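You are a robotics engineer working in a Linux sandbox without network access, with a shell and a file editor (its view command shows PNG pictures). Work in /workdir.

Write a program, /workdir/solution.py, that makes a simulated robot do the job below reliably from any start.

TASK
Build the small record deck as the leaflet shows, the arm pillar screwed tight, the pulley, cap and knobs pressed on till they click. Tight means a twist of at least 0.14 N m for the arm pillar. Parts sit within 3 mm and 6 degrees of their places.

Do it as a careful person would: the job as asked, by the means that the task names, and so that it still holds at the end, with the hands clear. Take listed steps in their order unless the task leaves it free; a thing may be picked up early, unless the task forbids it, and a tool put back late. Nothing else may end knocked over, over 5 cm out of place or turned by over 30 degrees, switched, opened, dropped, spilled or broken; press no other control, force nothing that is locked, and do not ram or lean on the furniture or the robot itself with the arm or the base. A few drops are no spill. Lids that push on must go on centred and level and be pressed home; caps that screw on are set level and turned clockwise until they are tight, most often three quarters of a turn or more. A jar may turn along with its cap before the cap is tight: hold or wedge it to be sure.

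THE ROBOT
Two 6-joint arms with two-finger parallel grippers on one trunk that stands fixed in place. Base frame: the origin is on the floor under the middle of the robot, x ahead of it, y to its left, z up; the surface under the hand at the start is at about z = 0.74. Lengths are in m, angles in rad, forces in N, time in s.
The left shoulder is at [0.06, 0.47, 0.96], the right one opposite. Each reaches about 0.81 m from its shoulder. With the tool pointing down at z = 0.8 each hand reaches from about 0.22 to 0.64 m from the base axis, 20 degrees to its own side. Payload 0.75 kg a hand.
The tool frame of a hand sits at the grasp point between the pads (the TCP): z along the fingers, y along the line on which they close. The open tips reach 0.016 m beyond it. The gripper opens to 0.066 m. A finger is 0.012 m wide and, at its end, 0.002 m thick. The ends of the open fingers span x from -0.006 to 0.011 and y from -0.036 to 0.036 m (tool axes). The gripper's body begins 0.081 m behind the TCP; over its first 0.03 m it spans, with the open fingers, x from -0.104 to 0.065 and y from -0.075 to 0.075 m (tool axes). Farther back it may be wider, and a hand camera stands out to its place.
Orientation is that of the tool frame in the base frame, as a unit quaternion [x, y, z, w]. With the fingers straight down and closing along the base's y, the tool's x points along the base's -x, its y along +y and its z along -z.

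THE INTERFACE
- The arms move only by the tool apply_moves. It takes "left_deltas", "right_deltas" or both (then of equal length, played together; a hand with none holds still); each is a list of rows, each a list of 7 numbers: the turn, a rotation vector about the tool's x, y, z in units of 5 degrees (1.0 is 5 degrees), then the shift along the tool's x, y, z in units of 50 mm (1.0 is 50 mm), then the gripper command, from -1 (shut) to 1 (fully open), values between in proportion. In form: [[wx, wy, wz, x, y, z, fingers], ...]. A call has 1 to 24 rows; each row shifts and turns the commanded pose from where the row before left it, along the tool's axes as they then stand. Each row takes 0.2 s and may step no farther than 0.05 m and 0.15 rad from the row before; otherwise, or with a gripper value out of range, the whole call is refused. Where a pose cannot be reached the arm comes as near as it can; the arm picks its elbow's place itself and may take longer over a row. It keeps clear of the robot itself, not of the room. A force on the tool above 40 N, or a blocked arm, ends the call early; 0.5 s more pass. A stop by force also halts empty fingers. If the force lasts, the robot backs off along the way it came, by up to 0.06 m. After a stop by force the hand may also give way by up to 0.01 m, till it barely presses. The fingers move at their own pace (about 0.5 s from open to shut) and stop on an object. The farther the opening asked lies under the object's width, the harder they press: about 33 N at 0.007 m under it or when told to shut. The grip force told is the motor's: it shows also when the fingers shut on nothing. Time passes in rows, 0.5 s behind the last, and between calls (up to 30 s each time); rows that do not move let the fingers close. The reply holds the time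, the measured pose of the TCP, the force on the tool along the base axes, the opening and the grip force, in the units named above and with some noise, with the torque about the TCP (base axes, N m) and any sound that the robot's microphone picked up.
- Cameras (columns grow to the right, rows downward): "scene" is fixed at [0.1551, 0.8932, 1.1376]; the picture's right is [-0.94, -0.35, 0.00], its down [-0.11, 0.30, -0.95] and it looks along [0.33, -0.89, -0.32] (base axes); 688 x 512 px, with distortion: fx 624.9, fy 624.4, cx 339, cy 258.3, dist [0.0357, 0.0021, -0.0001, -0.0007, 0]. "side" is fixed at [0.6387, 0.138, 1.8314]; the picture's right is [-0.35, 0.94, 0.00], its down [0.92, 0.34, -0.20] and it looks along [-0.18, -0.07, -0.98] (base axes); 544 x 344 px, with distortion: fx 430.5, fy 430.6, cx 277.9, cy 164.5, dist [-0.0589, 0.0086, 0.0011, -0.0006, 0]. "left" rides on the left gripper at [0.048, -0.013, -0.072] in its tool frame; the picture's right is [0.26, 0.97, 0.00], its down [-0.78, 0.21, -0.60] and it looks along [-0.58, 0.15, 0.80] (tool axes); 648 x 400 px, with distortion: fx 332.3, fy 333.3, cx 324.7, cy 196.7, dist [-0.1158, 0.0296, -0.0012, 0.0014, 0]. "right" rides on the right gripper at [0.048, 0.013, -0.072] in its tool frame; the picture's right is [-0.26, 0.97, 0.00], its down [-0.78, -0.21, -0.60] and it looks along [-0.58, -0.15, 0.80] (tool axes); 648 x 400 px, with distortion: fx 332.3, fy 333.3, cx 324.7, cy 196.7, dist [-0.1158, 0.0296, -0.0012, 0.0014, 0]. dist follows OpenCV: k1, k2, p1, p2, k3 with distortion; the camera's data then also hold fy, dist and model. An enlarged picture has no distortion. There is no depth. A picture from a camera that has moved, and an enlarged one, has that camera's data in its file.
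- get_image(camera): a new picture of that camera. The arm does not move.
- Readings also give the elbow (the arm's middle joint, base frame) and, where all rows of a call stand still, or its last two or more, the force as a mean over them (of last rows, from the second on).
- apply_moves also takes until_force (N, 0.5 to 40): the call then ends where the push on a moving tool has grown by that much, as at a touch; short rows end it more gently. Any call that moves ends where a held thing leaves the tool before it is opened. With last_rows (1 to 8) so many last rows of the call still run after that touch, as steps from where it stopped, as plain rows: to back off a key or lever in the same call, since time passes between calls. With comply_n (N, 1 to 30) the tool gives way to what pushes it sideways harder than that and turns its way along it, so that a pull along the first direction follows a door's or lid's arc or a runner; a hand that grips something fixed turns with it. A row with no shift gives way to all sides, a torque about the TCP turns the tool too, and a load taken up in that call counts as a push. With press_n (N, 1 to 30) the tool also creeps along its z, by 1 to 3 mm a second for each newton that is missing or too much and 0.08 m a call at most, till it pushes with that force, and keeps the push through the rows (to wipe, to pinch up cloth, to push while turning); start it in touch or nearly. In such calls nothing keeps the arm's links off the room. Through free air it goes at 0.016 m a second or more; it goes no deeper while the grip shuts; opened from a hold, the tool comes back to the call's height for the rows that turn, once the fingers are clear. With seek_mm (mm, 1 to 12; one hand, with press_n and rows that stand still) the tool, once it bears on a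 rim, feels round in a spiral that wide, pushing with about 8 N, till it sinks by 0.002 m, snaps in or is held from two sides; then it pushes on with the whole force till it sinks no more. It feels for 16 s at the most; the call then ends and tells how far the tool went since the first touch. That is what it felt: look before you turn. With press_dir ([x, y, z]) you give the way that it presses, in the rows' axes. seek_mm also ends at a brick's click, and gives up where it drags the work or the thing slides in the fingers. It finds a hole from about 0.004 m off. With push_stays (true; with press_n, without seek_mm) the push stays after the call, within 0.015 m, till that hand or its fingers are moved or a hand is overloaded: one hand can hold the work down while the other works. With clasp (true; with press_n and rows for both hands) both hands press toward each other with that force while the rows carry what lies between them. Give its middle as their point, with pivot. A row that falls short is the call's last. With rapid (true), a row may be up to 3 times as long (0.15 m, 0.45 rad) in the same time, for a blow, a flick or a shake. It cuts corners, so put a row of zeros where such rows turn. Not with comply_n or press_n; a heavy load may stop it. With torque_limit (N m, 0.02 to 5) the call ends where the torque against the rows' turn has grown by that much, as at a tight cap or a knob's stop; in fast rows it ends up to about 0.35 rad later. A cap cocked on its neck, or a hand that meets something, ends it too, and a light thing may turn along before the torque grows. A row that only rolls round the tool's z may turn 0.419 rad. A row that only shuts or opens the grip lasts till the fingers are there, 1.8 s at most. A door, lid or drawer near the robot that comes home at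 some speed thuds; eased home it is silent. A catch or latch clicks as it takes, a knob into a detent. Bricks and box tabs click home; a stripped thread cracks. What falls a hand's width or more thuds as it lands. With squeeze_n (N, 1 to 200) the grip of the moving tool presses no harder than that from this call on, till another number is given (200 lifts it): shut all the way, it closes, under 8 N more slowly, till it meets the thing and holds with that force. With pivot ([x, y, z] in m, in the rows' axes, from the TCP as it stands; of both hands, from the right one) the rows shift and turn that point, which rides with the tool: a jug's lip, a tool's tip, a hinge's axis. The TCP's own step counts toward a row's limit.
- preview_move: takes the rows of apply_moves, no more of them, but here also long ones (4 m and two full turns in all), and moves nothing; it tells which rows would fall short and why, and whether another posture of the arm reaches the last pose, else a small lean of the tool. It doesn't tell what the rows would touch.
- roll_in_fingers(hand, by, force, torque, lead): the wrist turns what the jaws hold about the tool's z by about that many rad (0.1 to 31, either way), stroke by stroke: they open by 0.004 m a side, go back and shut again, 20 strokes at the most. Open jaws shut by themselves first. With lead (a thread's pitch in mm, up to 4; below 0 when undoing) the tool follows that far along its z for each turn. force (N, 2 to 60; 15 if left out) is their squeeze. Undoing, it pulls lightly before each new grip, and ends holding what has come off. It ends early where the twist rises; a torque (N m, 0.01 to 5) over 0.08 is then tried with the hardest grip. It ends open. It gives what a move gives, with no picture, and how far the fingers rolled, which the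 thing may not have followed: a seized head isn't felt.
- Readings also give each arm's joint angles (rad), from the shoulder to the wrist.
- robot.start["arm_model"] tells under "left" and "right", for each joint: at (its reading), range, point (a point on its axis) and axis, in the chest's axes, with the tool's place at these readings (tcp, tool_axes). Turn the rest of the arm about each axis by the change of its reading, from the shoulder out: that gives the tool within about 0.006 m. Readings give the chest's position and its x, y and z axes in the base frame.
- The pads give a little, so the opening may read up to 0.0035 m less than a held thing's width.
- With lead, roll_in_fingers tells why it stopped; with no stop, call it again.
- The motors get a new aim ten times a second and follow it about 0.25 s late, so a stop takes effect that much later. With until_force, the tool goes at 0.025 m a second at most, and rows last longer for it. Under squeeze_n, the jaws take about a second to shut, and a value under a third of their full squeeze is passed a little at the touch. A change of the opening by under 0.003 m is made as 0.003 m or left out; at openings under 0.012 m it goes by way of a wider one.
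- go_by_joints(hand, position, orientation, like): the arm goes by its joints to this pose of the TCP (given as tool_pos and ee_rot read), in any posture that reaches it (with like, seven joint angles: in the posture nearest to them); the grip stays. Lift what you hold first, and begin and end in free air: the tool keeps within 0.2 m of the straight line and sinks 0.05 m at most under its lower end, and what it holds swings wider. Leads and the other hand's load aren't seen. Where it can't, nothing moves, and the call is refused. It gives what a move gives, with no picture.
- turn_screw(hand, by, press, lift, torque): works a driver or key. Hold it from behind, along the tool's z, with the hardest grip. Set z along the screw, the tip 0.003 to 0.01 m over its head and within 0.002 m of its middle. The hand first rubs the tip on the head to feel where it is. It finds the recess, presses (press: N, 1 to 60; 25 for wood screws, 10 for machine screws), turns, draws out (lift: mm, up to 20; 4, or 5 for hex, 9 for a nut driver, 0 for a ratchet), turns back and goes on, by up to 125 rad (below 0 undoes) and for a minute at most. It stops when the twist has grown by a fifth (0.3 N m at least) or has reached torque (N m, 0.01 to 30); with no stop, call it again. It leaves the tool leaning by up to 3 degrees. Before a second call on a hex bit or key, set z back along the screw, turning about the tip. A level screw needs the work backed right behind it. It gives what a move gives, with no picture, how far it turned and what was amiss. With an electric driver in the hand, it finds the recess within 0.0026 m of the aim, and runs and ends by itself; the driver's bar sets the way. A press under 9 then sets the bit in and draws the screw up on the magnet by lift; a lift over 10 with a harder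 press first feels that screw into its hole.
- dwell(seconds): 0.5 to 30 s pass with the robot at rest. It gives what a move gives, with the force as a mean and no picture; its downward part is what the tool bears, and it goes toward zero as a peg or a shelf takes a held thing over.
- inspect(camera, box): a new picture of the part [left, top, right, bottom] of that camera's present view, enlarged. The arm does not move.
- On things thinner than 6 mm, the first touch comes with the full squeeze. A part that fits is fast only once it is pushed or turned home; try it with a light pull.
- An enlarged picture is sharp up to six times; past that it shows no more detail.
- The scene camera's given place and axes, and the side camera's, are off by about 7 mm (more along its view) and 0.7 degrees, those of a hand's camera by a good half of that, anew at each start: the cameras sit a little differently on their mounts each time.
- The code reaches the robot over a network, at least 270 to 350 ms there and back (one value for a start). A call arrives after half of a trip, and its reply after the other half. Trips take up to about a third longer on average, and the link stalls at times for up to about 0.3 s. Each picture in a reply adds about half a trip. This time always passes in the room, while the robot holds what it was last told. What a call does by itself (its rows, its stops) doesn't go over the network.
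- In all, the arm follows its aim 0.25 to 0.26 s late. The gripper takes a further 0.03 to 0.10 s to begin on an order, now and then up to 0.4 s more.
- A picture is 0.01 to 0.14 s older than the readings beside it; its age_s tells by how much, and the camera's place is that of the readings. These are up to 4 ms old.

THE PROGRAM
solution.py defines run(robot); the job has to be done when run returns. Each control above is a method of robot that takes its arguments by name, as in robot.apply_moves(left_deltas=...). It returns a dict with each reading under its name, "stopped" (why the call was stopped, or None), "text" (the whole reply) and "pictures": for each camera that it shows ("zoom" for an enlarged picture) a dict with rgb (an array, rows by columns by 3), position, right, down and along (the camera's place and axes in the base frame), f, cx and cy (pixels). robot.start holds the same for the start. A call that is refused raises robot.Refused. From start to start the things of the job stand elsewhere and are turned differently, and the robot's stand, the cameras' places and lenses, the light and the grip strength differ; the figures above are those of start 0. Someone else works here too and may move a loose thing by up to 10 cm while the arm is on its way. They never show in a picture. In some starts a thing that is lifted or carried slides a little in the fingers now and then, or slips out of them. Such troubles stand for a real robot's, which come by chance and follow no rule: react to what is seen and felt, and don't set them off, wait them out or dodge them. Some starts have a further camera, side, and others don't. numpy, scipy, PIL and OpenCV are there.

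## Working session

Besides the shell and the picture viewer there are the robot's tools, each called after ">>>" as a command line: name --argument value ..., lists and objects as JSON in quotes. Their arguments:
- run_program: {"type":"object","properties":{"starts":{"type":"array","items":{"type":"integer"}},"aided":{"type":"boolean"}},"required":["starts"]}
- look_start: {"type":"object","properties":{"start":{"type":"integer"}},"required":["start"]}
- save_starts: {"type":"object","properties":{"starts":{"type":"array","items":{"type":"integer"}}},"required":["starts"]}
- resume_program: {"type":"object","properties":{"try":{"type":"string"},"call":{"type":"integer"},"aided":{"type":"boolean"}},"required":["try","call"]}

Start 0 reads:
t: 0.0
left_tool_pos: [0.335, 0.1151, 1.0179]
left_ee_rot: [0.001, 1.0, 0.005, -0.004]
left_ft_force: [0.9, -0.7, 0.3]
left_moment: [-0.02, 0.0, 0.0]
left_finger_gap: 0.0659
left_grip_force: 0.1
left_joint angles: [0.911, 0.323, 0.0, 1.274, 0.0, 1.559, 0.909]
left_elbow: [0.153, 0.3498, 1.2251]
right_tool_pos: [0.3319, -0.1231, 1.0275]
right_ee_rot: [0.0, 1.0, -0.005, -0.004]
right_ft_force: [0.3, 0.1, 0.3]
right_moment: [-0.02, 0.01, 0.01]
right_finger_gap: 0.0659
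right_grip_force: 0.1
right_joint angles: [0.906, 0.291, 0.0, 1.288, 0.0, 1.574, 0.904]
right_elbow: [0.148, -0.3572, 1.23]
chest position: [-0.0002, -0.0001, 0.96]
chest axes: [[1.0, -0.0004, 0.0], [0.0004, 1.0, 0.0], [0.0, 0.0, 1.0]]
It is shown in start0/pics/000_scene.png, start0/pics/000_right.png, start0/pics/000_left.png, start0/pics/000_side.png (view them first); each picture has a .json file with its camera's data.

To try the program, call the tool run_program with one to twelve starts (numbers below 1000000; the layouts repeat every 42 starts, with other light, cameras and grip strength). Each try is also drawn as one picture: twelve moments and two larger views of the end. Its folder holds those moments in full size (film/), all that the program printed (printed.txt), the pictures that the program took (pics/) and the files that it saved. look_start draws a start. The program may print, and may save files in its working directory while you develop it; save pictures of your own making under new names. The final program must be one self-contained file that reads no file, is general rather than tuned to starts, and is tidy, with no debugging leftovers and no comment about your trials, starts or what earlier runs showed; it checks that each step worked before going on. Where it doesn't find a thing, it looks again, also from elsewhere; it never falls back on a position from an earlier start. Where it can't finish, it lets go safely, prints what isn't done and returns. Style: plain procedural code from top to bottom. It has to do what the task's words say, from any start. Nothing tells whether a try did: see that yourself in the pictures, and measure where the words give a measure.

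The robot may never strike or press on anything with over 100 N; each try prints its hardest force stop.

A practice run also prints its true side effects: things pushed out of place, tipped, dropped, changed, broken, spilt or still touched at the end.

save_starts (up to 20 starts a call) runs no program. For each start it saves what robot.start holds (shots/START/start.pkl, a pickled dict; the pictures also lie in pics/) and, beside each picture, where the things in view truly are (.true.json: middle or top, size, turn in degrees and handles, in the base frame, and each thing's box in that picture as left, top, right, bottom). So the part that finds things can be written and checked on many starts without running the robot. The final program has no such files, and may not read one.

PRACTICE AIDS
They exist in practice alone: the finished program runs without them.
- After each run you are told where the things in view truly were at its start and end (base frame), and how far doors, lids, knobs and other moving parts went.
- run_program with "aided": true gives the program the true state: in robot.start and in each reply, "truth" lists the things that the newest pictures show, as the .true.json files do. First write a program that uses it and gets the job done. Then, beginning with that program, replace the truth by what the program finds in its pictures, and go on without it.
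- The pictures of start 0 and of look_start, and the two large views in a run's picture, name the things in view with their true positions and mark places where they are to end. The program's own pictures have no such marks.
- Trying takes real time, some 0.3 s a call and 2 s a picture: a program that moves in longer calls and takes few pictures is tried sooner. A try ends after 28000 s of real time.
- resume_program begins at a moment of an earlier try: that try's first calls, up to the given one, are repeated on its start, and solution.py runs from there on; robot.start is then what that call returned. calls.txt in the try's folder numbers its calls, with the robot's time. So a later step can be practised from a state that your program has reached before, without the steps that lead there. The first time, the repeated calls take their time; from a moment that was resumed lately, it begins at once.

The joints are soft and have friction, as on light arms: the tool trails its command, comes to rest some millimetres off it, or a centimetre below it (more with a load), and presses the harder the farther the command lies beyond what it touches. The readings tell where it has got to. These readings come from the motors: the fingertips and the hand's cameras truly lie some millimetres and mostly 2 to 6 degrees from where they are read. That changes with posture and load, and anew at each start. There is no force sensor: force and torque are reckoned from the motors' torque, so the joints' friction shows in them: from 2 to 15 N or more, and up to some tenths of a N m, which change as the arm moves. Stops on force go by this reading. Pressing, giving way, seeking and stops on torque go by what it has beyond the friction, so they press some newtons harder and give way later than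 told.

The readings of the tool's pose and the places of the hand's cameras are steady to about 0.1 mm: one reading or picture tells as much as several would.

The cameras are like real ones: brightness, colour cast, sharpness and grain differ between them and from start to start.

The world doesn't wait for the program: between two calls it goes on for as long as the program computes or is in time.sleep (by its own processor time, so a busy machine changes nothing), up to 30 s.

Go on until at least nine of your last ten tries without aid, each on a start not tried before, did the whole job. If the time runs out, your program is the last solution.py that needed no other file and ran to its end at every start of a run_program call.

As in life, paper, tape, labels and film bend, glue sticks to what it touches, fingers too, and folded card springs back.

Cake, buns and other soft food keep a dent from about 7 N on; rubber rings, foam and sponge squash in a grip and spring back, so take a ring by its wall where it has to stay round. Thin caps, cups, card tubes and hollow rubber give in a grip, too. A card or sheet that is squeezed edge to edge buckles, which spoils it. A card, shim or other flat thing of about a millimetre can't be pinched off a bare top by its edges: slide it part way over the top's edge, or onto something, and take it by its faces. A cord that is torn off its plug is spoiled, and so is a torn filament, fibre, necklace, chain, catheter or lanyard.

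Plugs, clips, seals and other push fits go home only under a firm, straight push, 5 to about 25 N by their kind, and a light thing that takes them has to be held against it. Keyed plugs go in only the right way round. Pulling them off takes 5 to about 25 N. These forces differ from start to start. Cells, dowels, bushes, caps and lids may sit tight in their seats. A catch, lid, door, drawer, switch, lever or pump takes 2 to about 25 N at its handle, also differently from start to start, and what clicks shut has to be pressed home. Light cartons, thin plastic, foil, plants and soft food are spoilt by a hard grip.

```bash
cd /workdir; ls -laR . | head -100; cat start0/pics/*.json; nproc; free -g; python3 -c "import cv2, scipy, numpy; print(cv2.__version__, scipy.__version__, numpy.__version__)"; pip list 2>/dev/null
```

```text
.:
total 16
drwxr-xr-x  4 agent agent 4096 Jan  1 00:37 .
drwxr-xr-x 22 root  root  4096 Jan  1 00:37 ..
drwxr-xr-x  2 agent agent 4096 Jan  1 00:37 pics
drwxr-xr-x  3 agent agent 4096 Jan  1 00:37 start0

./pics:
total 8
drwxr-xr-x 2 agent agent 4096 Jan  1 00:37 .
drwxr-xr-x 4 agent agent 4096 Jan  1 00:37 ..

./start0:
total 12
drwxr-xr-x 3 agent agent 4096 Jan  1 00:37 .
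drwxr-xr-x 4 agent agent 4096 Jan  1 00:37 ..
drwxr-xr-x 2 agent agent 4096 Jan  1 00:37 pics

./start0/pics:
total 1556
drwxr-xr-x 2 agent agent   4096 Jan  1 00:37 .
drwxr-xr-x 3 agent agent   4096 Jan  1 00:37 ..
-rw-r--r-- 1 agent agent    275 Jan  1  1970 000_left.json
-rw-r--r-- 1 agent agent 404277 Jan  1  1970 000_left.png
-rw-r--r-- 1 agent agent    279 Jan  1  1970 000_right.json
-rw-r--r-- 1 agent agent 328281 Jan  1  1970 000_right.png
-rw-r--r-- 1 agent agent    277 Jan  1  1970 000_scene.json
-rw-r--r-- 1 agent agent 538593 Jan  1  1970 000_scene.png
-rw-r--r-- 1 agent agent    276 Jan  1  1970 000_side.json
-rw-r--r-- 1 agent agent 289235 Jan  1  1970 000_side.png
{"position": [0.2873, 0.101, 1.0908], "right": [-0.2554, 0.9668, 0.0139], "down": [0.7806, 0.1977, 0.593], "along": [0.5705, 0.1624, -0.8051], "f": 332.3, "cx": 324.7, "cy": 196.7, "fy": 333.3, "dist": [-0.1158, 0.0296, -0.0012, 0.0014, 0], "model": "radial", "age_s": 0.055}{"position": [0.2842, -0.1094, 1.1012], "right": [0.2553, 0.9668, -0.0105], "down": [0.7801, -0.1996, 0.5931], "along": [0.5712, -0.1595, -0.8051], "f": 332.3, "cx": 324.7, "cy": 196.7, "fy": 333.3, "dist": [-0.1158, 0.0296, -0.0012, 0.0014, 0], "model": "radial", "age_s": 0.05}{"position": [0.1551, 0.8932, 1.1376], "right": [-0.9383, -0.3459, 0.0], "down": [-0.1098, 0.2978, -0.9483], "along": [0.328, -0.8898, -0.3174], "f": 624.9, "cx": 339.0, "cy": 258.3, "fy": 624.4, "dist": [0.0357, 0.0021, -0.0001, -0.0007, 0], "model": "radial", "age_s": 0.052}{"position": [0.6387, 0.138, 1.8314], "right": [-0.3503, 0.9366, 0.0], "down": [0.9185, 0.3435, -0.1956], "along": [-0.1832, -0.0685, -0.9807], "f": 430.5, "cx": 277.9, "cy": 164.5, "fy": 430.6, "dist": [-0.0589, 0.0086, 0.0011, -0.0006, 0], "model": "radial", "age_s": 0.108}2
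               total        used        free      shared  buff/cache   available
Mem:               3           0           3           0           0           3
Swap:              0           0           0
4.12.0 1.16.1 2.3.5
```

View /workdir/start0/pics/000_scene.png

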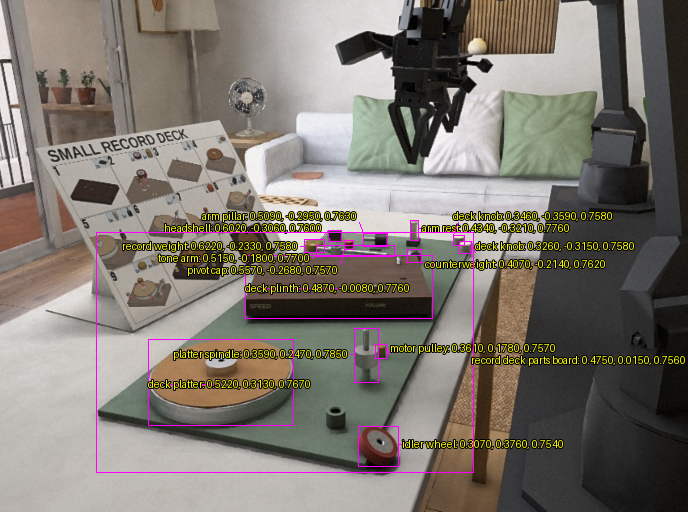

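View /workdir/start0/pics/000_right.png

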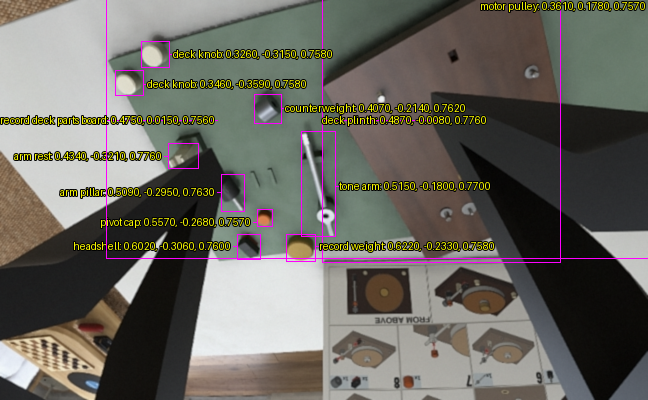

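View /workdir/start0/pics/000_left.png

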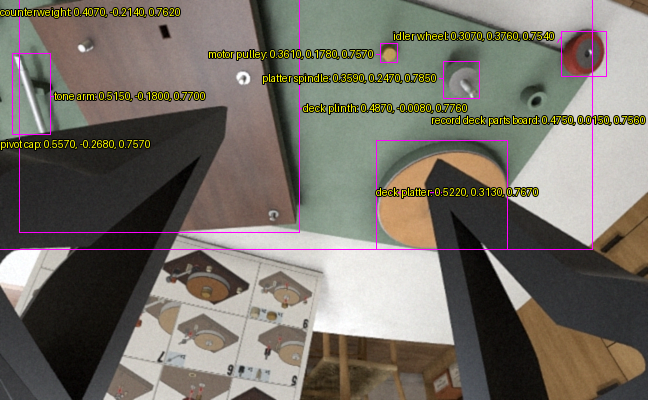

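View /workdir/start0/pics/000_side.png

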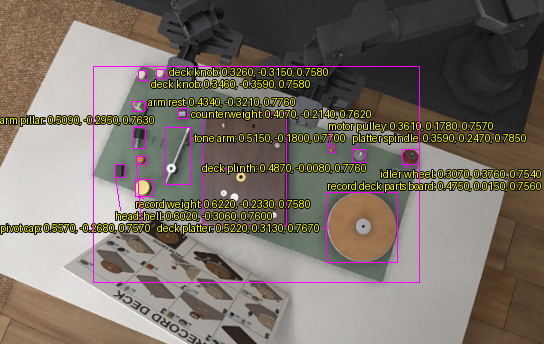

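>>> save_starts --starts '[0,1,2,3,4,5,6,7,8,9,10,11,12,13,14,15,16,17,18,19]'

```text
shots/0: start.pkl, pics/000_scene.true.json, pics/000_right.true.json, pics/000_left.true.json, pics/000_side.true.json
shots/1: start.pkl, pics/000_scene.true.json, pics/000_right.true.json, pics/000_left.true.json, pics/000_side.true.json
shots/2: start.pkl, pics/000_scene.true.json, pics/000_right.true.json, pics/000_left.true.json, pics/000_side.true.json
shots/3: start.pkl, pics/000_scene.true.json, pics/000_right.true.json, pics/000_left.true.json, pics/000_side.true.json
shots/4: start.pkl, pics/000_scene.true.json, pics/000_right.true.json, pics/000_left.true.json, pics/000_side.true.json
shots/5: start.pkl, pics/000_scene.true.json, pics/000_right.true.json, pics/000_left.true.json, pics/000_side.true.json
shots/6: start.pkl, pics/000_scene.true.json, pics/000_right.true.json, pics/000_left.true.json, pics/000_side.true.json
shots/7: start.pkl, pics/000_scene.true.json, pics/000_right.true.json, pics/000_left.true.json, pics/000_side.true.json
shots/8: start.pkl, pics/000_scene.true.json, pics/000_right.true.json, pics/000_left.true.json, pics/000_side.true.json
shots/9: start.pkl, pics/000_scene.true.json, pics/000_right.true.json, pics/000_left.true.json, pics/000_side.true.json
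shots/10: start.pkl, pics/000_scene.true.json, pics/000_right.true.json, pics/000_left.true.json, pics/000_side.true.json
shots/11: start.pkl, pics/000_scene.true.json, pics/000_right.true.json, pics/000_left.true.json, pics/000_side.true.json
shots/12: start.pkl, pics/000_scene.true.json, pics/000_right.true.json, pics/000_left.true.json, pics/000_side.true.json
shots/13: start.pkl, pics/000_scene.true.json, pics/000_right.true.json, pics/000_left.true.json, pics/000_side.true.json
shots/14: start.pkl, pics/000_scene.true.json, pics/000_right.true.json, pics/000_left.true.json, pics/000_side.true.json
shots/15: start.pkl, pics/000_scene.true.json, pics/000_right.true.json, pics/000_left.true.json, pics/000_side.true.json
shots/16: start.pkl, pics/000_scene.true.json, pics/000_right.true.json, pics/000_left.true.json, pics/000_side.true.json
shots/17: start.pkl, pics/000_scene.true.json, pics/000_right.true.json, pics/000_left.true.json, pics/000_side.true.json
shots/18: start.pkl, pics/000_scene.true.json, pics/000_right.true.json, pics/000_left.true.json, pics/000_side.true.json
shots/19: start.pkl, pics/000_scene.true.json, pics/000_right.true.json, pics/000_left.true.json, pics/000_side.true.json
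```

```bash
cd /workdir; ls -R shots | head -40; cat shots/0/pics/*side.true.json 2>/dev/null || find shots/0 -type f
```

```text
shots:
0
1
10
11
12
13
14
15
16
17
18
19
2
3
4
5
6
7
8
9

shots/0:
pics
start.pkl

shots/0/pics:
000_left.json
000_left.png
000_left.true.json
000_right.json
000_right.png
000_right.true.json
000_scene.json
000_scene.png
000_scene.true.json
000_side.json
000_side.png
000_side.true.json

{"time_s": 0.0, "things": [{"name": "deck plinth", "centre": [0.487, -0.008, 0.776], "size": [0.28, 0.2, 0.052], "yaw": -160.0, "tilt": 0, "foot_top_z": [0.75, 0.802], "box": [202, 113, 286, 225]}, {"name": "idler wheel", "centre": [0.307, 0.376, 0.754], "size": [0.04, 0.04, 0.012], "yaw": -104.0, "tilt": 27, "foot_top_z": [0.738, 0.771], "box": [402, 149, 419, 164]}, {"name": "platter spindle", "centre": [0.359, 0.247, 0.785], "size": [0.028, 0.028, 0.07], "yaw": 160.0, "tilt": 0, "foot_top_z": [0.75, 0.82], "box": [352, 149, 365, 162]}, {"name": "deck platter", "centre": [0.522, 0.313, 0.767], "size": [0.17, 0.17, 0.034], "yaw": 60.0, "tilt": 0, "foot_top_z": [0.75, 0.784], "box": [326, 192, 397, 262]}, {"name": "record weight", "centre": [0.622, -0.233, 0.758], "size": [0.04, 0.04, 0.016], "yaw": 126.0, "tilt": 0, "foot_top_z": [0.75, 0.766], "box": [135, 179, 152, 196]}, {"name": "arm rest", "centre": [0.434, -0.321, 0.776], "size": [0.018, 0.012, 0.05], "yaw": -89.0, "tilt": 0, "foot_top_z": [0.75, 0.801], "box": [132, 101, 144, 111]}, {"name": "tone arm", "centre": [0.515, -0.18, 0.77], "size": [0.022, 0.154, 0.016], "yaw": -89.0, "tilt": 0, "foot_top_z": [0.762, 0.778], "box": [165, 127, 190, 184]}, {"name": "counterweight", "centre": [0.407, -0.214, 0.762], "size": [0.024, 0.018, 0.024], "yaw": -156.0, "tilt": 0, "foot_top_z": [0.75, 0.774], "box": [178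, 108, 187, 118]}, {"name": "headshell", "centre": [0.602, -0.306, 0.76], "size": [0.016, 0.03, 0.021], "yaw": -69.0, "tilt": 0, "foot_top_z": [0.75, 0.771], "box": [115, 164, 125, 177]}, {"name": "motor pulley", "centre": [0.361, 0.178, 0.757], "size": [0.014, 0.014, 0.015], "yaw": 28.0, "tilt": 0, "foot_top_z": [0.75, 0.765], "box": [328, 145, 334, 152]}, {"name": "arm pillar", "centre": [0.509, -0.295, 0.763], "size": [0.026, 0.026, 0.049], "yaw": -171.0, "tilt": 90, "foot_top_z": [0.75, 0.776], "box": [133, 127, 145, 148]}, {"name": "pivot cap", "centre": [0.557, -0.268, 0.757], "size": [0.019, 0.019, 0.014], "yaw": 42.0, "tilt": 0, "foot_top_z": [0.75, 0.764], "box": [136, 156, 146, 164]}, {"name": "deck knob", "centre": [0.346, -0.359, 0.758], "size": [0.022, 0.022, 0.016], "yaw": -60.0, "tilt": 0, "foot_top_z": [0.75, 0.766], "box": [138, 70, 147, 80]}, {"name": "deck knob", "centre": [0.326, -0.315, 0.758], "size": [0.022, 0.022, 0.016], "yaw": 117.0, "tilt": 0, "foot_top_z": [0.75, 0.766], "box": [156, 69, 165, 78]}, {"name": "record deck parts board", "centre": [0.475, 0.015, 0.756], "size": [0.78, 0.32, 0.032], "yaw": -89.0, "tilt": 0, "foot_top_z": [0.74, 0.772], "box": [93, 66, 419, 282]}]}
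```

```bash
cd /workdir; cat > solution.py <<'EOF'
import numpy as np
def run(robot):
    print(robot.start.keys())
    print(robot.start['arm_model'])
    print([x for x in dir(robot)])
    r = robot.inspect(camera='scene', box=[30,110,290,340])
    print(r['text'])
    for b in ([40,140,150,240],[130,130,240,230],[60,200,170,290],[150,180,260,270],[80,245,190,335],[160,230,270,320]):
        r = robot.inspect(camera='scene', box=b)
    r = robot.inspect(camera='right', box=[320,255,560,400])
    r = robot.inspect(camera='left', box=[110,230,330,400])
    r = robot.inspect(camera='side', box=[60,210,300,344])
    r = robot.inspect(camera='side', box=[190,95,310,235])
    r = robot.inspect(camera='side', box=[100,60,210,210])
    r = robot.inspect(camera='side', box=[310,130,430,270])
    r = robot.inspect(camera='scene', box=[290,210,480,290])
    r = robot.inspect(camera='scene', box=[230,230,450,340])
    r = robot.inspect(camera='scene', box=[300,310,430,480])
    print({k:(v if k!='pictures' else {a:{c:(d if c!='rgb' else d.shape) for c,d in b.items()} for a,b in v.items()}) for k,v in r.items()})
EOF
python3 - <<'EOF'
import json,glob
for s in range(20):
    d=json.load(open(f'shots/{s}/pics/000_side.true.json'))
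    print(s)
    for t in d['things']:
        print('   ',t['name'],t['centre'],t['size'],t['yaw'],t['tilt'],t['foot_top_z'], {k:v for k,v in t.items() if k not in('name','centre','size','yaw','tilt','foot_top_z','box')})
    if s>4: break
EOF
```

```text
0
    deck plinth [0.487, -0.008, 0.776] [0.28, 0.2, 0.052] -160.0 0 [0.75, 0.802] {}
    idler wheel [0.307, 0.376, 0.754] [0.04, 0.04, 0.012] -104.0 27 [0.738, 0.771] {}
    platter spindle [0.359, 0.247, 0.785] [0.028, 0.028, 0.07] 160.0 0 [0.75, 0.82] {}
    deck platter [0.522, 0.313, 0.767] [0.17, 0.17, 0.034] 60.0 0 [0.75, 0.784] {}
    record weight [0.622, -0.233, 0.758] [0.04, 0.04, 0.016] 126.0 0 [0.75, 0.766] {}
    arm rest [0.434, -0.321, 0.776] [0.018, 0.012, 0.05] -89.0 0 [0.75, 0.801] {}
    tone arm [0.515, -0.18, 0.77] [0.022, 0.154, 0.016] -89.0 0 [0.762, 0.778] {}
    counterweight [0.407, -0.214, 0.762] [0.024, 0.018, 0.024] -156.0 0 [0.75, 0.774] {}
    headshell [0.602, -0.306, 0.76] [0.016, 0.03, 0.021] -69.0 0 [0.75, 0.771] {}
    motor pulley [0.361, 0.178, 0.757] [0.014, 0.014, 0.015] 28.0 0 [0.75, 0.765] {}
    arm pillar [0.509, -0.295, 0.763] [0.026, 0.026, 0.049] -171.0 90 [0.75, 0.776] {}
    pivot cap [0.557, -0.268, 0.757] [0.019, 0.019, 0.014] 42.0 0 [0.75, 0.764] {}
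    deck knob [0.346, -0.359, 0.758] [0.022, 0.022, 0.016] -60.0 0 [0.75, 0.766] {}
    deck knob [0.326, -0.315, 0.758] [0.022, 0.022, 0.016] 117.0 0 [0.75, 0.766] {}
    record deck parts board [0.475, 0.015, 0.756] [0.78, 0.32, 0.032] -89.0 0 [0.74, 0.772] {}
1
    deck plinth [0.489, 0.027, 0.776] [0.28, 0.2, 0.052] 81.0 0 [0.75, 0.802] {}
    idler wheel [0.462, 0.237, 0.756] [0.04, 0.04, 0.012] 170.0 0 [0.75, 0.762] {}
    platter spindle [0.348, 0.369, 0.785] [0.028, 0.028, 0.07] -132.0 0 [0.75, 0.82] {}
    deck platter [0.517, 0.392, 0.767] [0.17, 0.17, 0.034] -51.0 0 [0.75, 0.784] {}
    record weight [0.593, -0.319, 0.758] [0.04, 0.04, 0.016] 2.0 0 [0.75, 0.766] {}
    arm rest [0.428, -0.315, 0.776] [0.018, 0.012, 0.05] -90.0 0 [0.75, 0.801] {}
    tone arm [0.511, -0.175, 0.77] [0.022, 0.154, 0.016] -90.0 0 [0.762, 0.778] {}
    counterweight [0.318, -0.298, 0.762] [0.024, 0.018, 0.024] -134.0 0 [0.75, 0.774] {}
    headshell [0.505, -0.217, 0.76] [0.016, 0.03, 0.021] -9.0 0 [0.75, 0.771] {}
    motor pulley [0.336, -0.065, 0.757] [0.014, 0.014, 0.015] -76.0 0 [0.75, 0.765] {}
    arm pillar [0.517, -0.297, 0.763] [0.026, 0.026, 0.049] 99.0 90 [0.75, 0.776] {}
    pivot cap [0.591, -0.242, 0.757] [0.019, 0.019, 0.014] 136.0 0 [0.75, 0.764] {}
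    deck knob [0.368, -0.383, 0.751] [0.022, 0.022, 0.016] -174.0 86 [0.736, 0.766] {}
    deck knob [0.397, -0.324, 0.758] [0.022, 0.022, 0.016] -107.0 0 [0.75, 0.766] {}
    record deck parts board [0.473, 0.02, 0.756] [0.78, 0.32, 0.032] -90.0 0 [0.74, 0.772] {}
2
    deck plinth [0.394, -0.169, 0.776] [0.28, 0.2, 0.052] -89.0 0 [0.75, 0.802] {}
    idler wheel [0.298, 0.26, 0.753] [0.04, 0.04, 0.012] -125.0 21 [0.737, 0.768] {}
    platter spindle [0.416, 0.086, 0.785] [0.028, 0.028, 0.07] 61.0 0 [0.75, 0.82] {}
    deck platter [0.449, 0.242, 0.767] [0.17, 0.17, 0.034] -102.0 0 [0.75, 0.784] {}
    record weight [0.581, -0.352, 0.758] [0.04, 0.04, 0.016] -27.0 0 [0.75, 0.766] {}
    arm rest [0.38, -0.475, 0.776] [0.018, 0.012, 0.05] -90.0 0 [0.75, 0.801] {}
    tone arm [0.463, -0.335, 0.77] [0.022, 0.154, 0.016] -90.0 0 [0.762, 0.778] {}
    counterweight [0.5, -0.478, 0.762] [0.024, 0.018, 0.024] 101.0 0 [0.75, 0.774] {}
    headshell [0.441, -0.375, 0.76] [0.016, 0.03, 0.021] -21.0 0 [0.75, 0.771] {}
    motor pulley [0.294, 0.024, 0.757] [0.014, 0.014, 0.015] -70.0 0 [0.75, 0.765] {}
    arm pillar [0.431, -0.48, 0.763] [0.026, 0.026, 0.049] 81.0 90 [0.75, 0.776] {}
    pivot cap [0.481, -0.404, 0.757] [0.019, 0.019, 0.014] 40.0 0 [0.75, 0.764] {}
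    deck knob [0.596, -0.455, 0.752] [0.022, 0.022, 0.016] 70.0 36 [0.738, 0.767] {}
    deck knob [0.324, -0.465, 0.758] [0.022, 0.022, 0.016] -76.0 0 [0.75, 0.766] {}
    record deck parts board [0.425, -0.14, 0.756] [0.78, 0.32, 0.032] -90.0 0 [0.74, 0.772] {}
    record deck leaflet [0.764, -0.088, 0.873] [0.42, 0.193, 0.265] -88.0 0 [0.74, 1.005] {}
3
    deck plinth [0.465, -0.04, 0.776] [0.28, 0.2, 0.052] -90.0 0 [0.75, 0.802] {}
    idler wheel [0.306, 0.299, 0.753] [0.04, 0.04, 0.012] -133.0 22 [0.737, 0.769] {}
    platter spindle [0.375, 0.27, 0.785] [0.028, 0.028, 0.07] -135.0 0 [0.75, 0.82] {}
    deck platter [0.559, 0.233, 0.767] [0.17, 0.17, 0.034] 164.0 0 [0.75, 0.784] {}
    record weight [0.631, -0.363, 0.758] [0.04, 0.04, 0.016] 39.0 0 [0.75, 0.766] {}
    arm rest [0.43, -0.375, 0.776] [0.018, 0.012, 0.05] -90.0 0 [0.75, 0.801] {}
    tone arm [0.513, -0.235, 0.77] [0.022, 0.154, 0.016] -90.0 0 [0.762, 0.778] {}
    counterweight [0.566, -0.341, 0.762] [0.024, 0.018, 0.024] 17.0 0 [0.75, 0.774] {}
    headshell [0.4, -0.265, 0.76] [0.016, 0.03, 0.021] 126.0 0 [0.75, 0.771] {}
    motor pulley [0.305, 0.019, 0.747] [0.014, 0.014, 0.015] 91.0 87 [0.737, 0.756] {}
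    arm pillar [0.332, -0.368, 0.763] [0.026, 0.026, 0.049] 5.0 90 [0.75, 0.776] {}
    pivot cap [0.417, -0.334, 0.757] [0.019, 0.019, 0.014] 158.0 0 [0.75, 0.764] {}
    deck knob [0.59, -0.075, 0.758] [0.022, 0.022, 0.016] -91.0 0 [0.75, 0.766] {}
    deck knob [0.551, -0.383, 0.758] [0.022, 0.022, 0.016] -116.0 0 [0.75, 0.766] {}
    record deck parts board [0.475, -0.04, 0.756] [0.78, 0.32, 0.032] -90.0 0 [0.74, 0.772] {}
4
    deck plinth [0.518, -0.048, 0.776] [0.28, 0.2, 0.052] -91.0 0 [0.75, 0.802] {}
    idler wheel [0.406, 0.253, 0.756] [0.04, 0.04, 0.012] 3.0 0 [0.75, 0.762] {}
    platter spindle [0.404, 0.323, 0.785] [0.028, 0.028, 0.07] -160.0 0 [0.75, 0.82] {}
    deck platter [0.595, 0.273, 0.767] [0.17, 0.17, 0.034] 16.0 0 [0.75, 0.784] {}
    record weight [0.663, -0.377, 0.758] [0.04, 0.04, 0.016] -119.0 0 [0.75, 0.766] {}
    arm rest [0.48, -0.383, 0.776] [0.018, 0.012, 0.05] -91.0 0 [0.75, 0.801] {}
    tone arm [0.565, -0.243, 0.77] [0.022, 0.154, 0.016] -91.0 0 [0.762, 0.778] {}
    counterweight [0.374, -0.355, 0.762] [0.024, 0.018, 0.024] 90.0 0 [0.75, 0.774] {}
    headshell [0.41, -0.256, 0.76] [0.016, 0.03, 0.021] -122.0 0 [0.75, 0.771] {}
    motor pulley [0.38, 0.159, 0.757] [0.014, 0.014, 0.015] 51.0 0 [0.75, 0.765] {}
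    arm pillar [0.545, -0.383, 0.774] [0.026, 0.026, 0.049] -91.0 0 [0.75, 0.799] {}
    pivot cap [0.455, -0.343, 0.757] [0.019, 0.019, 0.014] 135.0 0 [0.75, 0.764] {}
    deck knob [0.431, -0.212, 0.758] [0.022, 0.022, 0.016] -173.0 0 [0.75, 0.766] {}
    deck knob [0.685, -0.316, 0.758] [0.022, 0.022, 0.016] 166.0 0 [0.75, 0.766] {}
    record deck parts board [0.528, -0.048, 0.756] [0.78, 0.32, 0.032] -91.0 0 [0.74, 0.772] {}
5
    deck plinth [0.465, -0.04, 0.776] [0.28, 0.2, 0.052] -90.0 0 [0.75, 0.802] {}
    idler wheel [0.375, 0.249, 0.756] [0.04, 0.04, 0.012] -88.0 0 [0.75, 0.762] {}
    platter spindle [0.326, 0.288, 0.785] [0.028, 0.028, 0.07] 83.0 0 [0.75, 0.82] {}
    deck platter [0.515, 0.257, 0.767] [0.17, 0.17, 0.034] -94.0 0 [0.75, 0.784] {}
    record weight [0.632, -0.34, 0.758] [0.04, 0.04, 0.016] -83.0 0 [0.75, 0.766] {}
    arm rest [0.43, -0.375, 0.776] [0.018, 0.012, 0.05] -90.0 0 [0.75, 0.801] {}
    tone arm [0.513, -0.235, 0.77] [0.022, 0.154, 0.016] -90.0 0 [0.762, 0.778] {}
    counterweight [0.515, -0.357, 0.762] [0.024, 0.018, 0.024] -117.0 0 [0.75, 0.774] {}
    headshell [0.379, -0.366, 0.76] [0.016, 0.03, 0.021] -149.0 0 [0.75, 0.771] {}
    motor pulley [0.612, -0.085, 0.757] [0.014, 0.014, 0.015] 35.0 0 [0.75, 0.765] {}
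    arm pillar [0.573, -0.357, 0.763] [0.026, 0.026, 0.049] -104.0 90 [0.75, 0.776] {}
    pivot cap [0.568, -0.285, 0.757] [0.019, 0.019, 0.014] -176.0 0 [0.75, 0.764] {}
    deck knob [0.304, 0.042, 0.753] [0.022, 0.022, 0.016] 102.0 37 [0.737, 0.768] {}
    deck knob [0.366, -0.261, 0.758] [0.022, 0.022, 0.016] 120.0 0 [0.75, 0.766] {}
    record deck parts board [0.475, -0.04, 0.756] [0.78, 0.32, 0.032] -90.0 0 [0.74, 0.772] {}
```

>>> run_program --starts '[0]' --aided true

```text
start 0: the program ran to its end; ended at 8 s after 16 calls; force stops 0; side effects: none; picture: runs/002_start0/film.png
truly, at the start (base frame, m): deck plinth middle [0.487, -0.008, 0.776], turned -160.0 degrees; idler wheel middle [0.307, 0.376, 0.754], turned -104.0 degrees; platter spindle middle [0.359, 0.247, 0.785], turned 160.0 degrees; deck platter middle [0.522, 0.313, 0.767], turned 60.0 degrees; record weight middle [0.622, -0.233, 0.758], turned 126.0 degrees; arm rest middle [0.434, -0.321, 0.776], turned -89.0 degrees; tone arm middle [0.515, -0.18, 0.77], turned -89.0 degrees; counterweight middle [0.407, -0.214, 0.762], turned -156.0 degrees; headshell middle [0.602, -0.306, 0.76], turned -69.0 degrees; motor pulley middle [0.361, 0.178, 0.757], turned 28.0 degrees; arm pillar middle [0.509, -0.295, 0.763], turned -171.0 degrees; pivot cap middle [0.557, -0.268, 0.757], turned 42.0 degrees; deck knob middle [0.346, -0.359, 0.758], turned -60.0 degrees; deck knob middle [0.326, -0.315, 0.758], turned 117.0 degrees; record deck parts board middle [0.475, 0.015, 0.756], turned -89.0 degrees
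truly, at the end (base frame, m): deck plinth middle [0.487, -0.008, 0.776], turned -160.0 degrees; idler wheel middle [0.307, 0.376, 0.754], turned -104.0 degrees; platter spindle middle [0.359, 0.247, 0.785], turned 160.0 degrees; deck platter middle [0.522, 0.313, 0.767], turned 60.0 degrees; record weight middle [0.622, -0.233, 0.758], turned 126.0 degrees; arm rest middle [0.434, -0.321, 0.776], turned -89.0 degrees; tone arm middle [0.515, -0.18, 0.77], turned -89.0 degrees; counterweight middle [0.407, -0.214, 0.762], turned -156.0 degrees; headshell middle [0.602, -0.306, 0.76], turned -69.0 degrees; motor pulley middle [0.361, 0.178, 0.757], turned 28.0 degrees; arm pillar middle [0.509, -0.295, 0.763], turned -171.0 degrees; pivot cap middle [0.557, -0.268, 0.757], turned 42.0 degrees; deck knob middle [0.346, -0.359, 0.758], turned -60.0 degrees; deck knob middle [0.326, -0.315, 0.758], turned 117.0 degrees; record deck parts board middle [0.475, 0.015, 0.756], turned -89.0 degrees
own', '3.01 times; it has an f, cx and cy of its own': '', 'truth': [{'name': 'deck plinth', 'centre': [0.487, -0.008, 0.776], 'size': [0.28, 0.2, 0.052], 'yaw': -160.0, 'tilt': 0, 'foot_top_z': [0.75, 0.802]}, {'name': 'idler wheel', 'centre': [0.307, 0.376, 0.754], 'size': [0.04, 0.04, 0.012], 'yaw': -104.0, 'tilt': 27, 'foot_top_z': [0.738, 0.771]}, {'name': 'platter spindle', 'centre': [0.359, 0.247, 0.785], 'size': [0.028, 0.028, 0.07], 'yaw': 160.0, 'tilt': 0, 'foot_top_z': [0.75, 0.82]}, {'name': 'deck platter', 'centre': [0.522, 0.313, 0.767], 'size': [0.17, 0.17, 0.034], 'yaw': 60.0, 'tilt': 0, 'foot_top_z': [0.75, 0.784]}, {'name': 'record weight', 'centre': [0.622, -0.233, 0.758], 'size': [0.04, 0.04, 0.016], 'yaw': 126.0, 'tilt': 0, 'foot_top_z': [0.75, 0.766]}, {'name':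 'arm rest', 'centre': [0.434, -0.321, 0.776], 'size': [0.018, 0.012, 0.05], 'yaw': -89.0, 'tilt': 0, 'foot_top_z': [0.75, 0.801]}, {'name': 'tone arm', 'centre': [0.515, -0.18, 0.77], 'size': [0.022, 0.154, 0.016], 'yaw': -89.0, 'tilt': 0, 'foot_top_z': [0.762, 0.778]}, {'name': 'counterweight', 'centre': [0.407, -0.214, 0.762], 'size': [0.024, 0.018, 0.024], 'yaw': -156.0, 'tilt': 0, 'foot_top_z': [0.75, 0.774]}, {'name': 'headshell', 'centre': [0.602, -0.306, 0.76], 'size': [0.016, 0.03, 0.021], 'yaw': -69.0, 'tilt': 0, 'foot_top_z': [0.75, 0.771]}, {'name': 'motor pulley', 'centre': [0.361, 0.178, 0.757], 'size': [0.014, 0.014, 0.015], 'yaw': 28.0, 'tilt': 0, 'foot_top_z': [0.75, 0.765]}, {'name': 'arm pillar', 'centre': [0.509, -0.295, 0.763], 'size': [0.026, 0.026, 0.049], 'yaw': -171.0, 'tilt': 90, 'foot_top_z': [0.75, 0.776]}, {'name': 'pivot cap', 'centre': [0.557, -0.268, 0.757], 'size': [0.019, 0.019, 0.014], 'yaw': 42.0, 'tilt': 0, 'foot_top_z': [0.75, 0.764]}, {'name': 'deck knob', 'centre': [0.346, -0.359, 0.758], 'size': [0.022, 0.022, 0.016], 'yaw': -60.0, 'tilt': 0, 'foot_top_z': [0.75, 0.766]}, {'name': 'deck knob', 'centre': [0.326, -0.315, 0.758], 'size': [0.022, 0.022, 0.016], 'yaw': 117.0, 'tilt': 0, 'foot_top_z': [0.75, 0.766]}, {'name': 'record deck parts board', 'centre': [0.475, 0.015, 0.756], 'size': [0.78, 0.32, 0.032], 'yaw': -89.0, 'tilt': 0, 'foot_top_z': [0.74, 0.772]}], 'pictures': {'zoom': {'position': array([0.1551, 0.8932, 1.1376]), 'right': array([-0.9383, -0.3459,  0.    ]), 'down': array([-0.1098,  0.2978, -0.9483]), 'along': array([ 0.328 , -0.8898, -0.3174]), 'f': 1882.0, 'cx': 265.7, 'cy': -155.9, 'age_s': 0.109, 'rgb': (510, 688, 3)}}}
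```

```bash
cd /workdir; ls -R runs/002_start0; head -c 5000 runs/002_start0/printed.txt; cat runs/002_start0/calls.txt
```

```text
runs/002_start0:
calls.txt
film
film.png
pics
printed.txt
solution.py

runs/002_start0/film:
00_0s.png
01_0s.png
02_0s.png
03_5s.png
04_5s.png
05_5s.png
06_5s.png
07_5s.png
08_5s.png
09_8s.png
10_8s.png
11_8s.png

runs/002_start0/pics:
000_left.json
000_left.png
000_right.json
000_right.png
000_scene.json
000_scene.png
000_side.json
000_side.png
001_zoom.json
001_zoom.png
002_zoom.json
002_zoom.png
003_zoom.json
003_zoom.png
004_zoom.json
004_zoom.png
005_zoom.json
005_zoom.png
006_zoom.json
006_zoom.png
007_zoom.json
007_zoom.png
008_zoom.json
008_zoom.png
009_zoom.json
009_zoom.png
010_zoom.json
010_zoom.png
011_zoom.json
011_zoom.png
013_zoom.json
013_zoom.png
014_zoom.json
014_zoom.png
015_zoom.json
015_zoom.png
016_zoom.json
016_zoom.png
017_zoom.json
017_zoom.png
dict_keys(['stopped', 'text', 't', 'left_tool_pos', 'left_ee_rot', 'left_ft_force', 'left_moment', 'left_finger_gap', 'left_grip_force', 'left_joint angles', 'left_elbow', 'right_tool_pos', 'right_ee_rot', 'right_ft_force', 'right_moment', 'right_finger_gap', 'right_grip_force', 'right_joint angles', 'right_elbow', 'chest position', 'chest axes', 'truth', 'pictures', 'arm_model'])
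{'left': {'at': [0.91159, 0.32376, 0.0, 1.27409, 0.0007, 1.55823, 0.90932], 'range': [[-3.05433, 3.05433], [-1.81514, 1.22173], [0.0, 0.0], [0.03491, 3.10669], [-3.05433, 3.05433], [-1.8326, 2.19911], [-3.05433, 3.05433]], 'point': [[0.06, 0.47, -0.048], [0.06, 0.47, 0.0], [0.06, 0.47, 0.0], [0.153, 0.3499, 0.2655], [0.2755, 0.1919, 0.2601], [0.3367, 0.1129, 0.2574], [0.3358, 0.114, 0.1527]], 'axis': [[0.0, 0.0, -1.0], [0.7905, 0.6125, 0.0], [0.0, 0.0, 0.0], [0.7905, 0.6125, 0.0], [-0.6123, 0.7902, 0.027], [0.7904, 0.6125, -0.0006], [0.0093, -0.011, 0.9999]], 'slides': [False, False, False, False, False, False, False], 'tcp': [0.3349, 0.1151, 0.0577], 'tool_axes': [[-1.0, 0.0013, 0.0085], [0.0014, 0.9999, 0.011], [-0.0085, 0.011, -0.9999]]}, 'right': {'at': [0.90583, 0.29199, 0.0, 1.28858, 0.00035, 1.57411, 0.90495], 'range': [[-3.05433, 3.05433], [-1.81514, 1.22173], [0.0, 0.0], [0.03491, 3.10669], [-3.05433, 3.05433], [-1.8326, 2.19911], [-3.05433, 3.05433]], 'point': [[0.06, -0.47, -0.0481], [0.06, -0.47, 0.0], [0.06, -0.47, 0.0], [0.1485, -0.3572, 0.2701], [0.2719, -0.1998, 0.2682], [0.3336, -0.1211, 0.2672], [0.3327, -0.1222, 0.1624]], 'axis': [[0.0, 0.0, 1.0], [-0.7869, 0.6171, 0.0], [0.0, 0.0, 0.0], [-0.7869, 0.6171, 0.0], [0.6171, 0.7869, -0.0099], [-0.7869, 0.6171, 0.0003], [-0.0084, -0.0103, -0.9999]], 'slides': [False, False, False, False, False, False, False], 'tcp': [0.332, -0.1231, 0.0674], 'tool_axes': [[-1.0, 0.0, 0.0076], [-0.0001, 0.9999, -0.0103], [-0.0076, -0.0103, -0.9999]]}}
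['Refused', '__class__', '__copy__', '__deepcopy__', '__delattr__', '__dict__', '__dir__', '__doc__', '__eq__', '__firstlineno__', '__format__', '__ge__', '__getattr__', '__getattribute__', '__getstate__', '__gt__', '__hash__', '__init__', '__init_subclass__', '__le__', '__lt__', '__module__', '__ne__', '__new__', '__reduce__', '__reduce_ex__', '__repr__', '__setattr__', '__sizeof__', '__static_attributes__', '__str__', '__subclasshook__', '__weakref__', '_answer', '_n', 'start']
2.22 times; it has an f, cx and cy of its own
{'stopped': None, 'text': '3.01 times; it has an f, cx and cy of its own', '3.01 times; it has an f, cx and cy of its own': '', 'truth': [{'name': 'deck plinth', 'centre': [0.487, -0.008, 0.776], 'size': [0.28, 0.2, 0.052], 'yaw': -160.0, 'tilt': 0, 'foot_top_z': [0.75, 0.802]}, {'name': 'idler wheel', 'centre': [0.307, 0.376, 0.754], 'size': [0.04, 0.04, 0.012], 'yaw': -104.0, 'tilt': 27, 'foot_top_z': [0.738, 0.771]}, {'name': 'platter spindle', 'centre': [0.359, 0.247, 0.785], 'size': [0.028, 0.028, 0.07], 'yaw': 160.0, 'tilt': 0, 'foot_top_z': [0.75, 0.82]}, {'name': 'deck platter', 'centre': [0.522, 0.313, 0.767], 'size': [0.17, 0.17, 0.034], 'yaw': 60.0, 'tilt': 0, 'foot_top_z': [0.75, 0.784]}, {'name': 'record weight', 'centre': [0.622, -0.233, 0.758], 'size': [0.04, 0.04, 0.016], 'yaw': 126.0, 'tilt': 0, 'foot_top_z': [0.75, 0.766]}, {'name': 'arm rest', 'centre': [0.434, -0.321, 0.776], 'size': [0.018, 0.012, 0.05], 'yaw': -89.0, 'tilt': 0, 'foot_top_z': [0.75, 0.801]}, {'name': 'tone arm', 'centre': [0.515, -0.18, 0.77], 'size': [0.022, 0.154, 0.016], 'yaw': -89.0, 'tilt': 0, 'foot_top_z': [0.762, 0.778]}, {'name': 'counterweight', 'centre': [0.407, -0.214, 0.762], 'size': [0.024, 0.018, 0.024], 'yaw': -156.0, 'tilt': 0, 'foot_top_z': [0.75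, 0.774]}, {'name': 'headshell', 'centre': [0.602, -0.306, 0.76], 'size': [0.016, 0.03, 0.021], 'yaw': -69.0, 'tilt': 0, 'foot_top_z': [0.75, 0.771]}, {'name': 'motor pulley', 'centre': [0.361, 0.178, 0.757], 'size': [0.014, 0.014, 0.015], 'yaw': 28.0, 'tilt': 0, 'foot_top_z': [0.75, 0.765]}, {'name': 'arm pillar', 'centre': [0.509, -0.295, 0.763], 'size': [0.026, 0.026, 0.049], 'yaw': -171.0, 'tilt': 90, 'foot_top_z': [0.75, 0.776]}, {'name': 'pivot cap', 'centre': [0.557, -0.268, 0.757], 'size': [0.019, 0.019, 0.014], 'yaw': 42.0, 'tilt': 0, 'foot_top_z': [0.75, 0.764]}, {'name': 'deck knob', 'centre': [0.346, -0.359, 0.758], 'size': [0.022, 0.022, 0.016], 'yaw': -60.0, 'tilt': 0, 'foot_top_z': [0.75, 0.766]}, {'name': 'deck knob', 'centre': [0.326, -0.315, 0.758], 'size': [0.022, 0.022, 0.016], 'yaw': 117.0, 'tilt': 0, 'foot_top_z': [0.75, 0.766]}, {'name': 'record deck parts board', 'centre': [0.475, 0.015, 0.756], 'size': [0.78, 0.32, 0.032], 'yaw': -89.0, 'tilt': 0, 'foot_top_z': [0.74, 0.772]}], 'pictures': {'zoom': {'position': array([0.1551, 0.8932, 1.1376]), 'right': array([-0.9383, -0.3459,  0.    ]), 'down': array([-0.1098,  0.2978, -0.9483]), 'along': array([ 0.328 , -0.8898, -0.3174]), 'f': 1882.0, 'cx': 265.7, 'cy': -155.9, 'age_s': 0.109, 'rgb': (510, 688, 1 0.2 s inspect
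2 0.7 s inspect
3 1.3 s inspect
4 1.8 s inspect
5 2.3 s inspect
6 2.8 s inspect
7 3.3 s inspect
8 3.8 s inspect
9 4.2 s inspect
10 4.8 s inspect
11 5.3 s inspect
12 5.8 s inspect
13 6.3 s inspect
14 6.8 s inspect
15 7.3 s inspect
16 7.8 s inspect
```

View /workdir/runs/002_start0/pics/001_zoom.png

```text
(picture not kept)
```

View /workdir/runs/002_start0/pics/008_zoom.png

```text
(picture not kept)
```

View /workdir/runs/002_start0/film.png

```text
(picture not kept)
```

```bash
cd /workdir; mkdir -p tmp; cat > mont.py <<'EOF'
import sys, cv2, numpy as np
def mont(files, out, cols=2, w=None, label=True):
    ims=[cv2.imread(f) if isinstance(f,str) else f for f in files]
    if w: ims=[cv2.resize(i,(w,int(i.shape[0]*w/i.shape[1])),interpolation=cv2.INTER_AREA if w<i.shape[1] else cv2.INTER_CUBIC) for i in ims]
    H=max(i.shape[0] for i in ims); W=max(i.shape[1] for i in ims)
    rows=(len(ims)+cols-1)//cols
    M=np.zeros((rows*H,cols*W,3),np.uint8)
    for k,i in enumerate(ims):
        M[k//cols*H:k//cols*H+i.shape[0],k%cols*W:k%cols*W+i.shape[1]]=i
        if label and isinstance(files[k],str):
            cv2.putText(M,files[k].split('/')[-1][:-4],(k%cols*W+3,k//cols*H+14),0,0.45,(0,255,255),1)
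    cv2.imwrite(out,M)
if __name__=='__main__':
    mont(sys.argv[4:],sys.argv[1],int(sys.argv[2]),int(sys.argv[3]) or None)
EOF
P=runs/002_start0/pics; python3 mont.py tmp/a.png 3 0 $P/00[2-7]_zoom.png; python3 mont.py tmp/b.png 3 0 $P/01[1-7]_zoom.png
```

```text
(no output)
```

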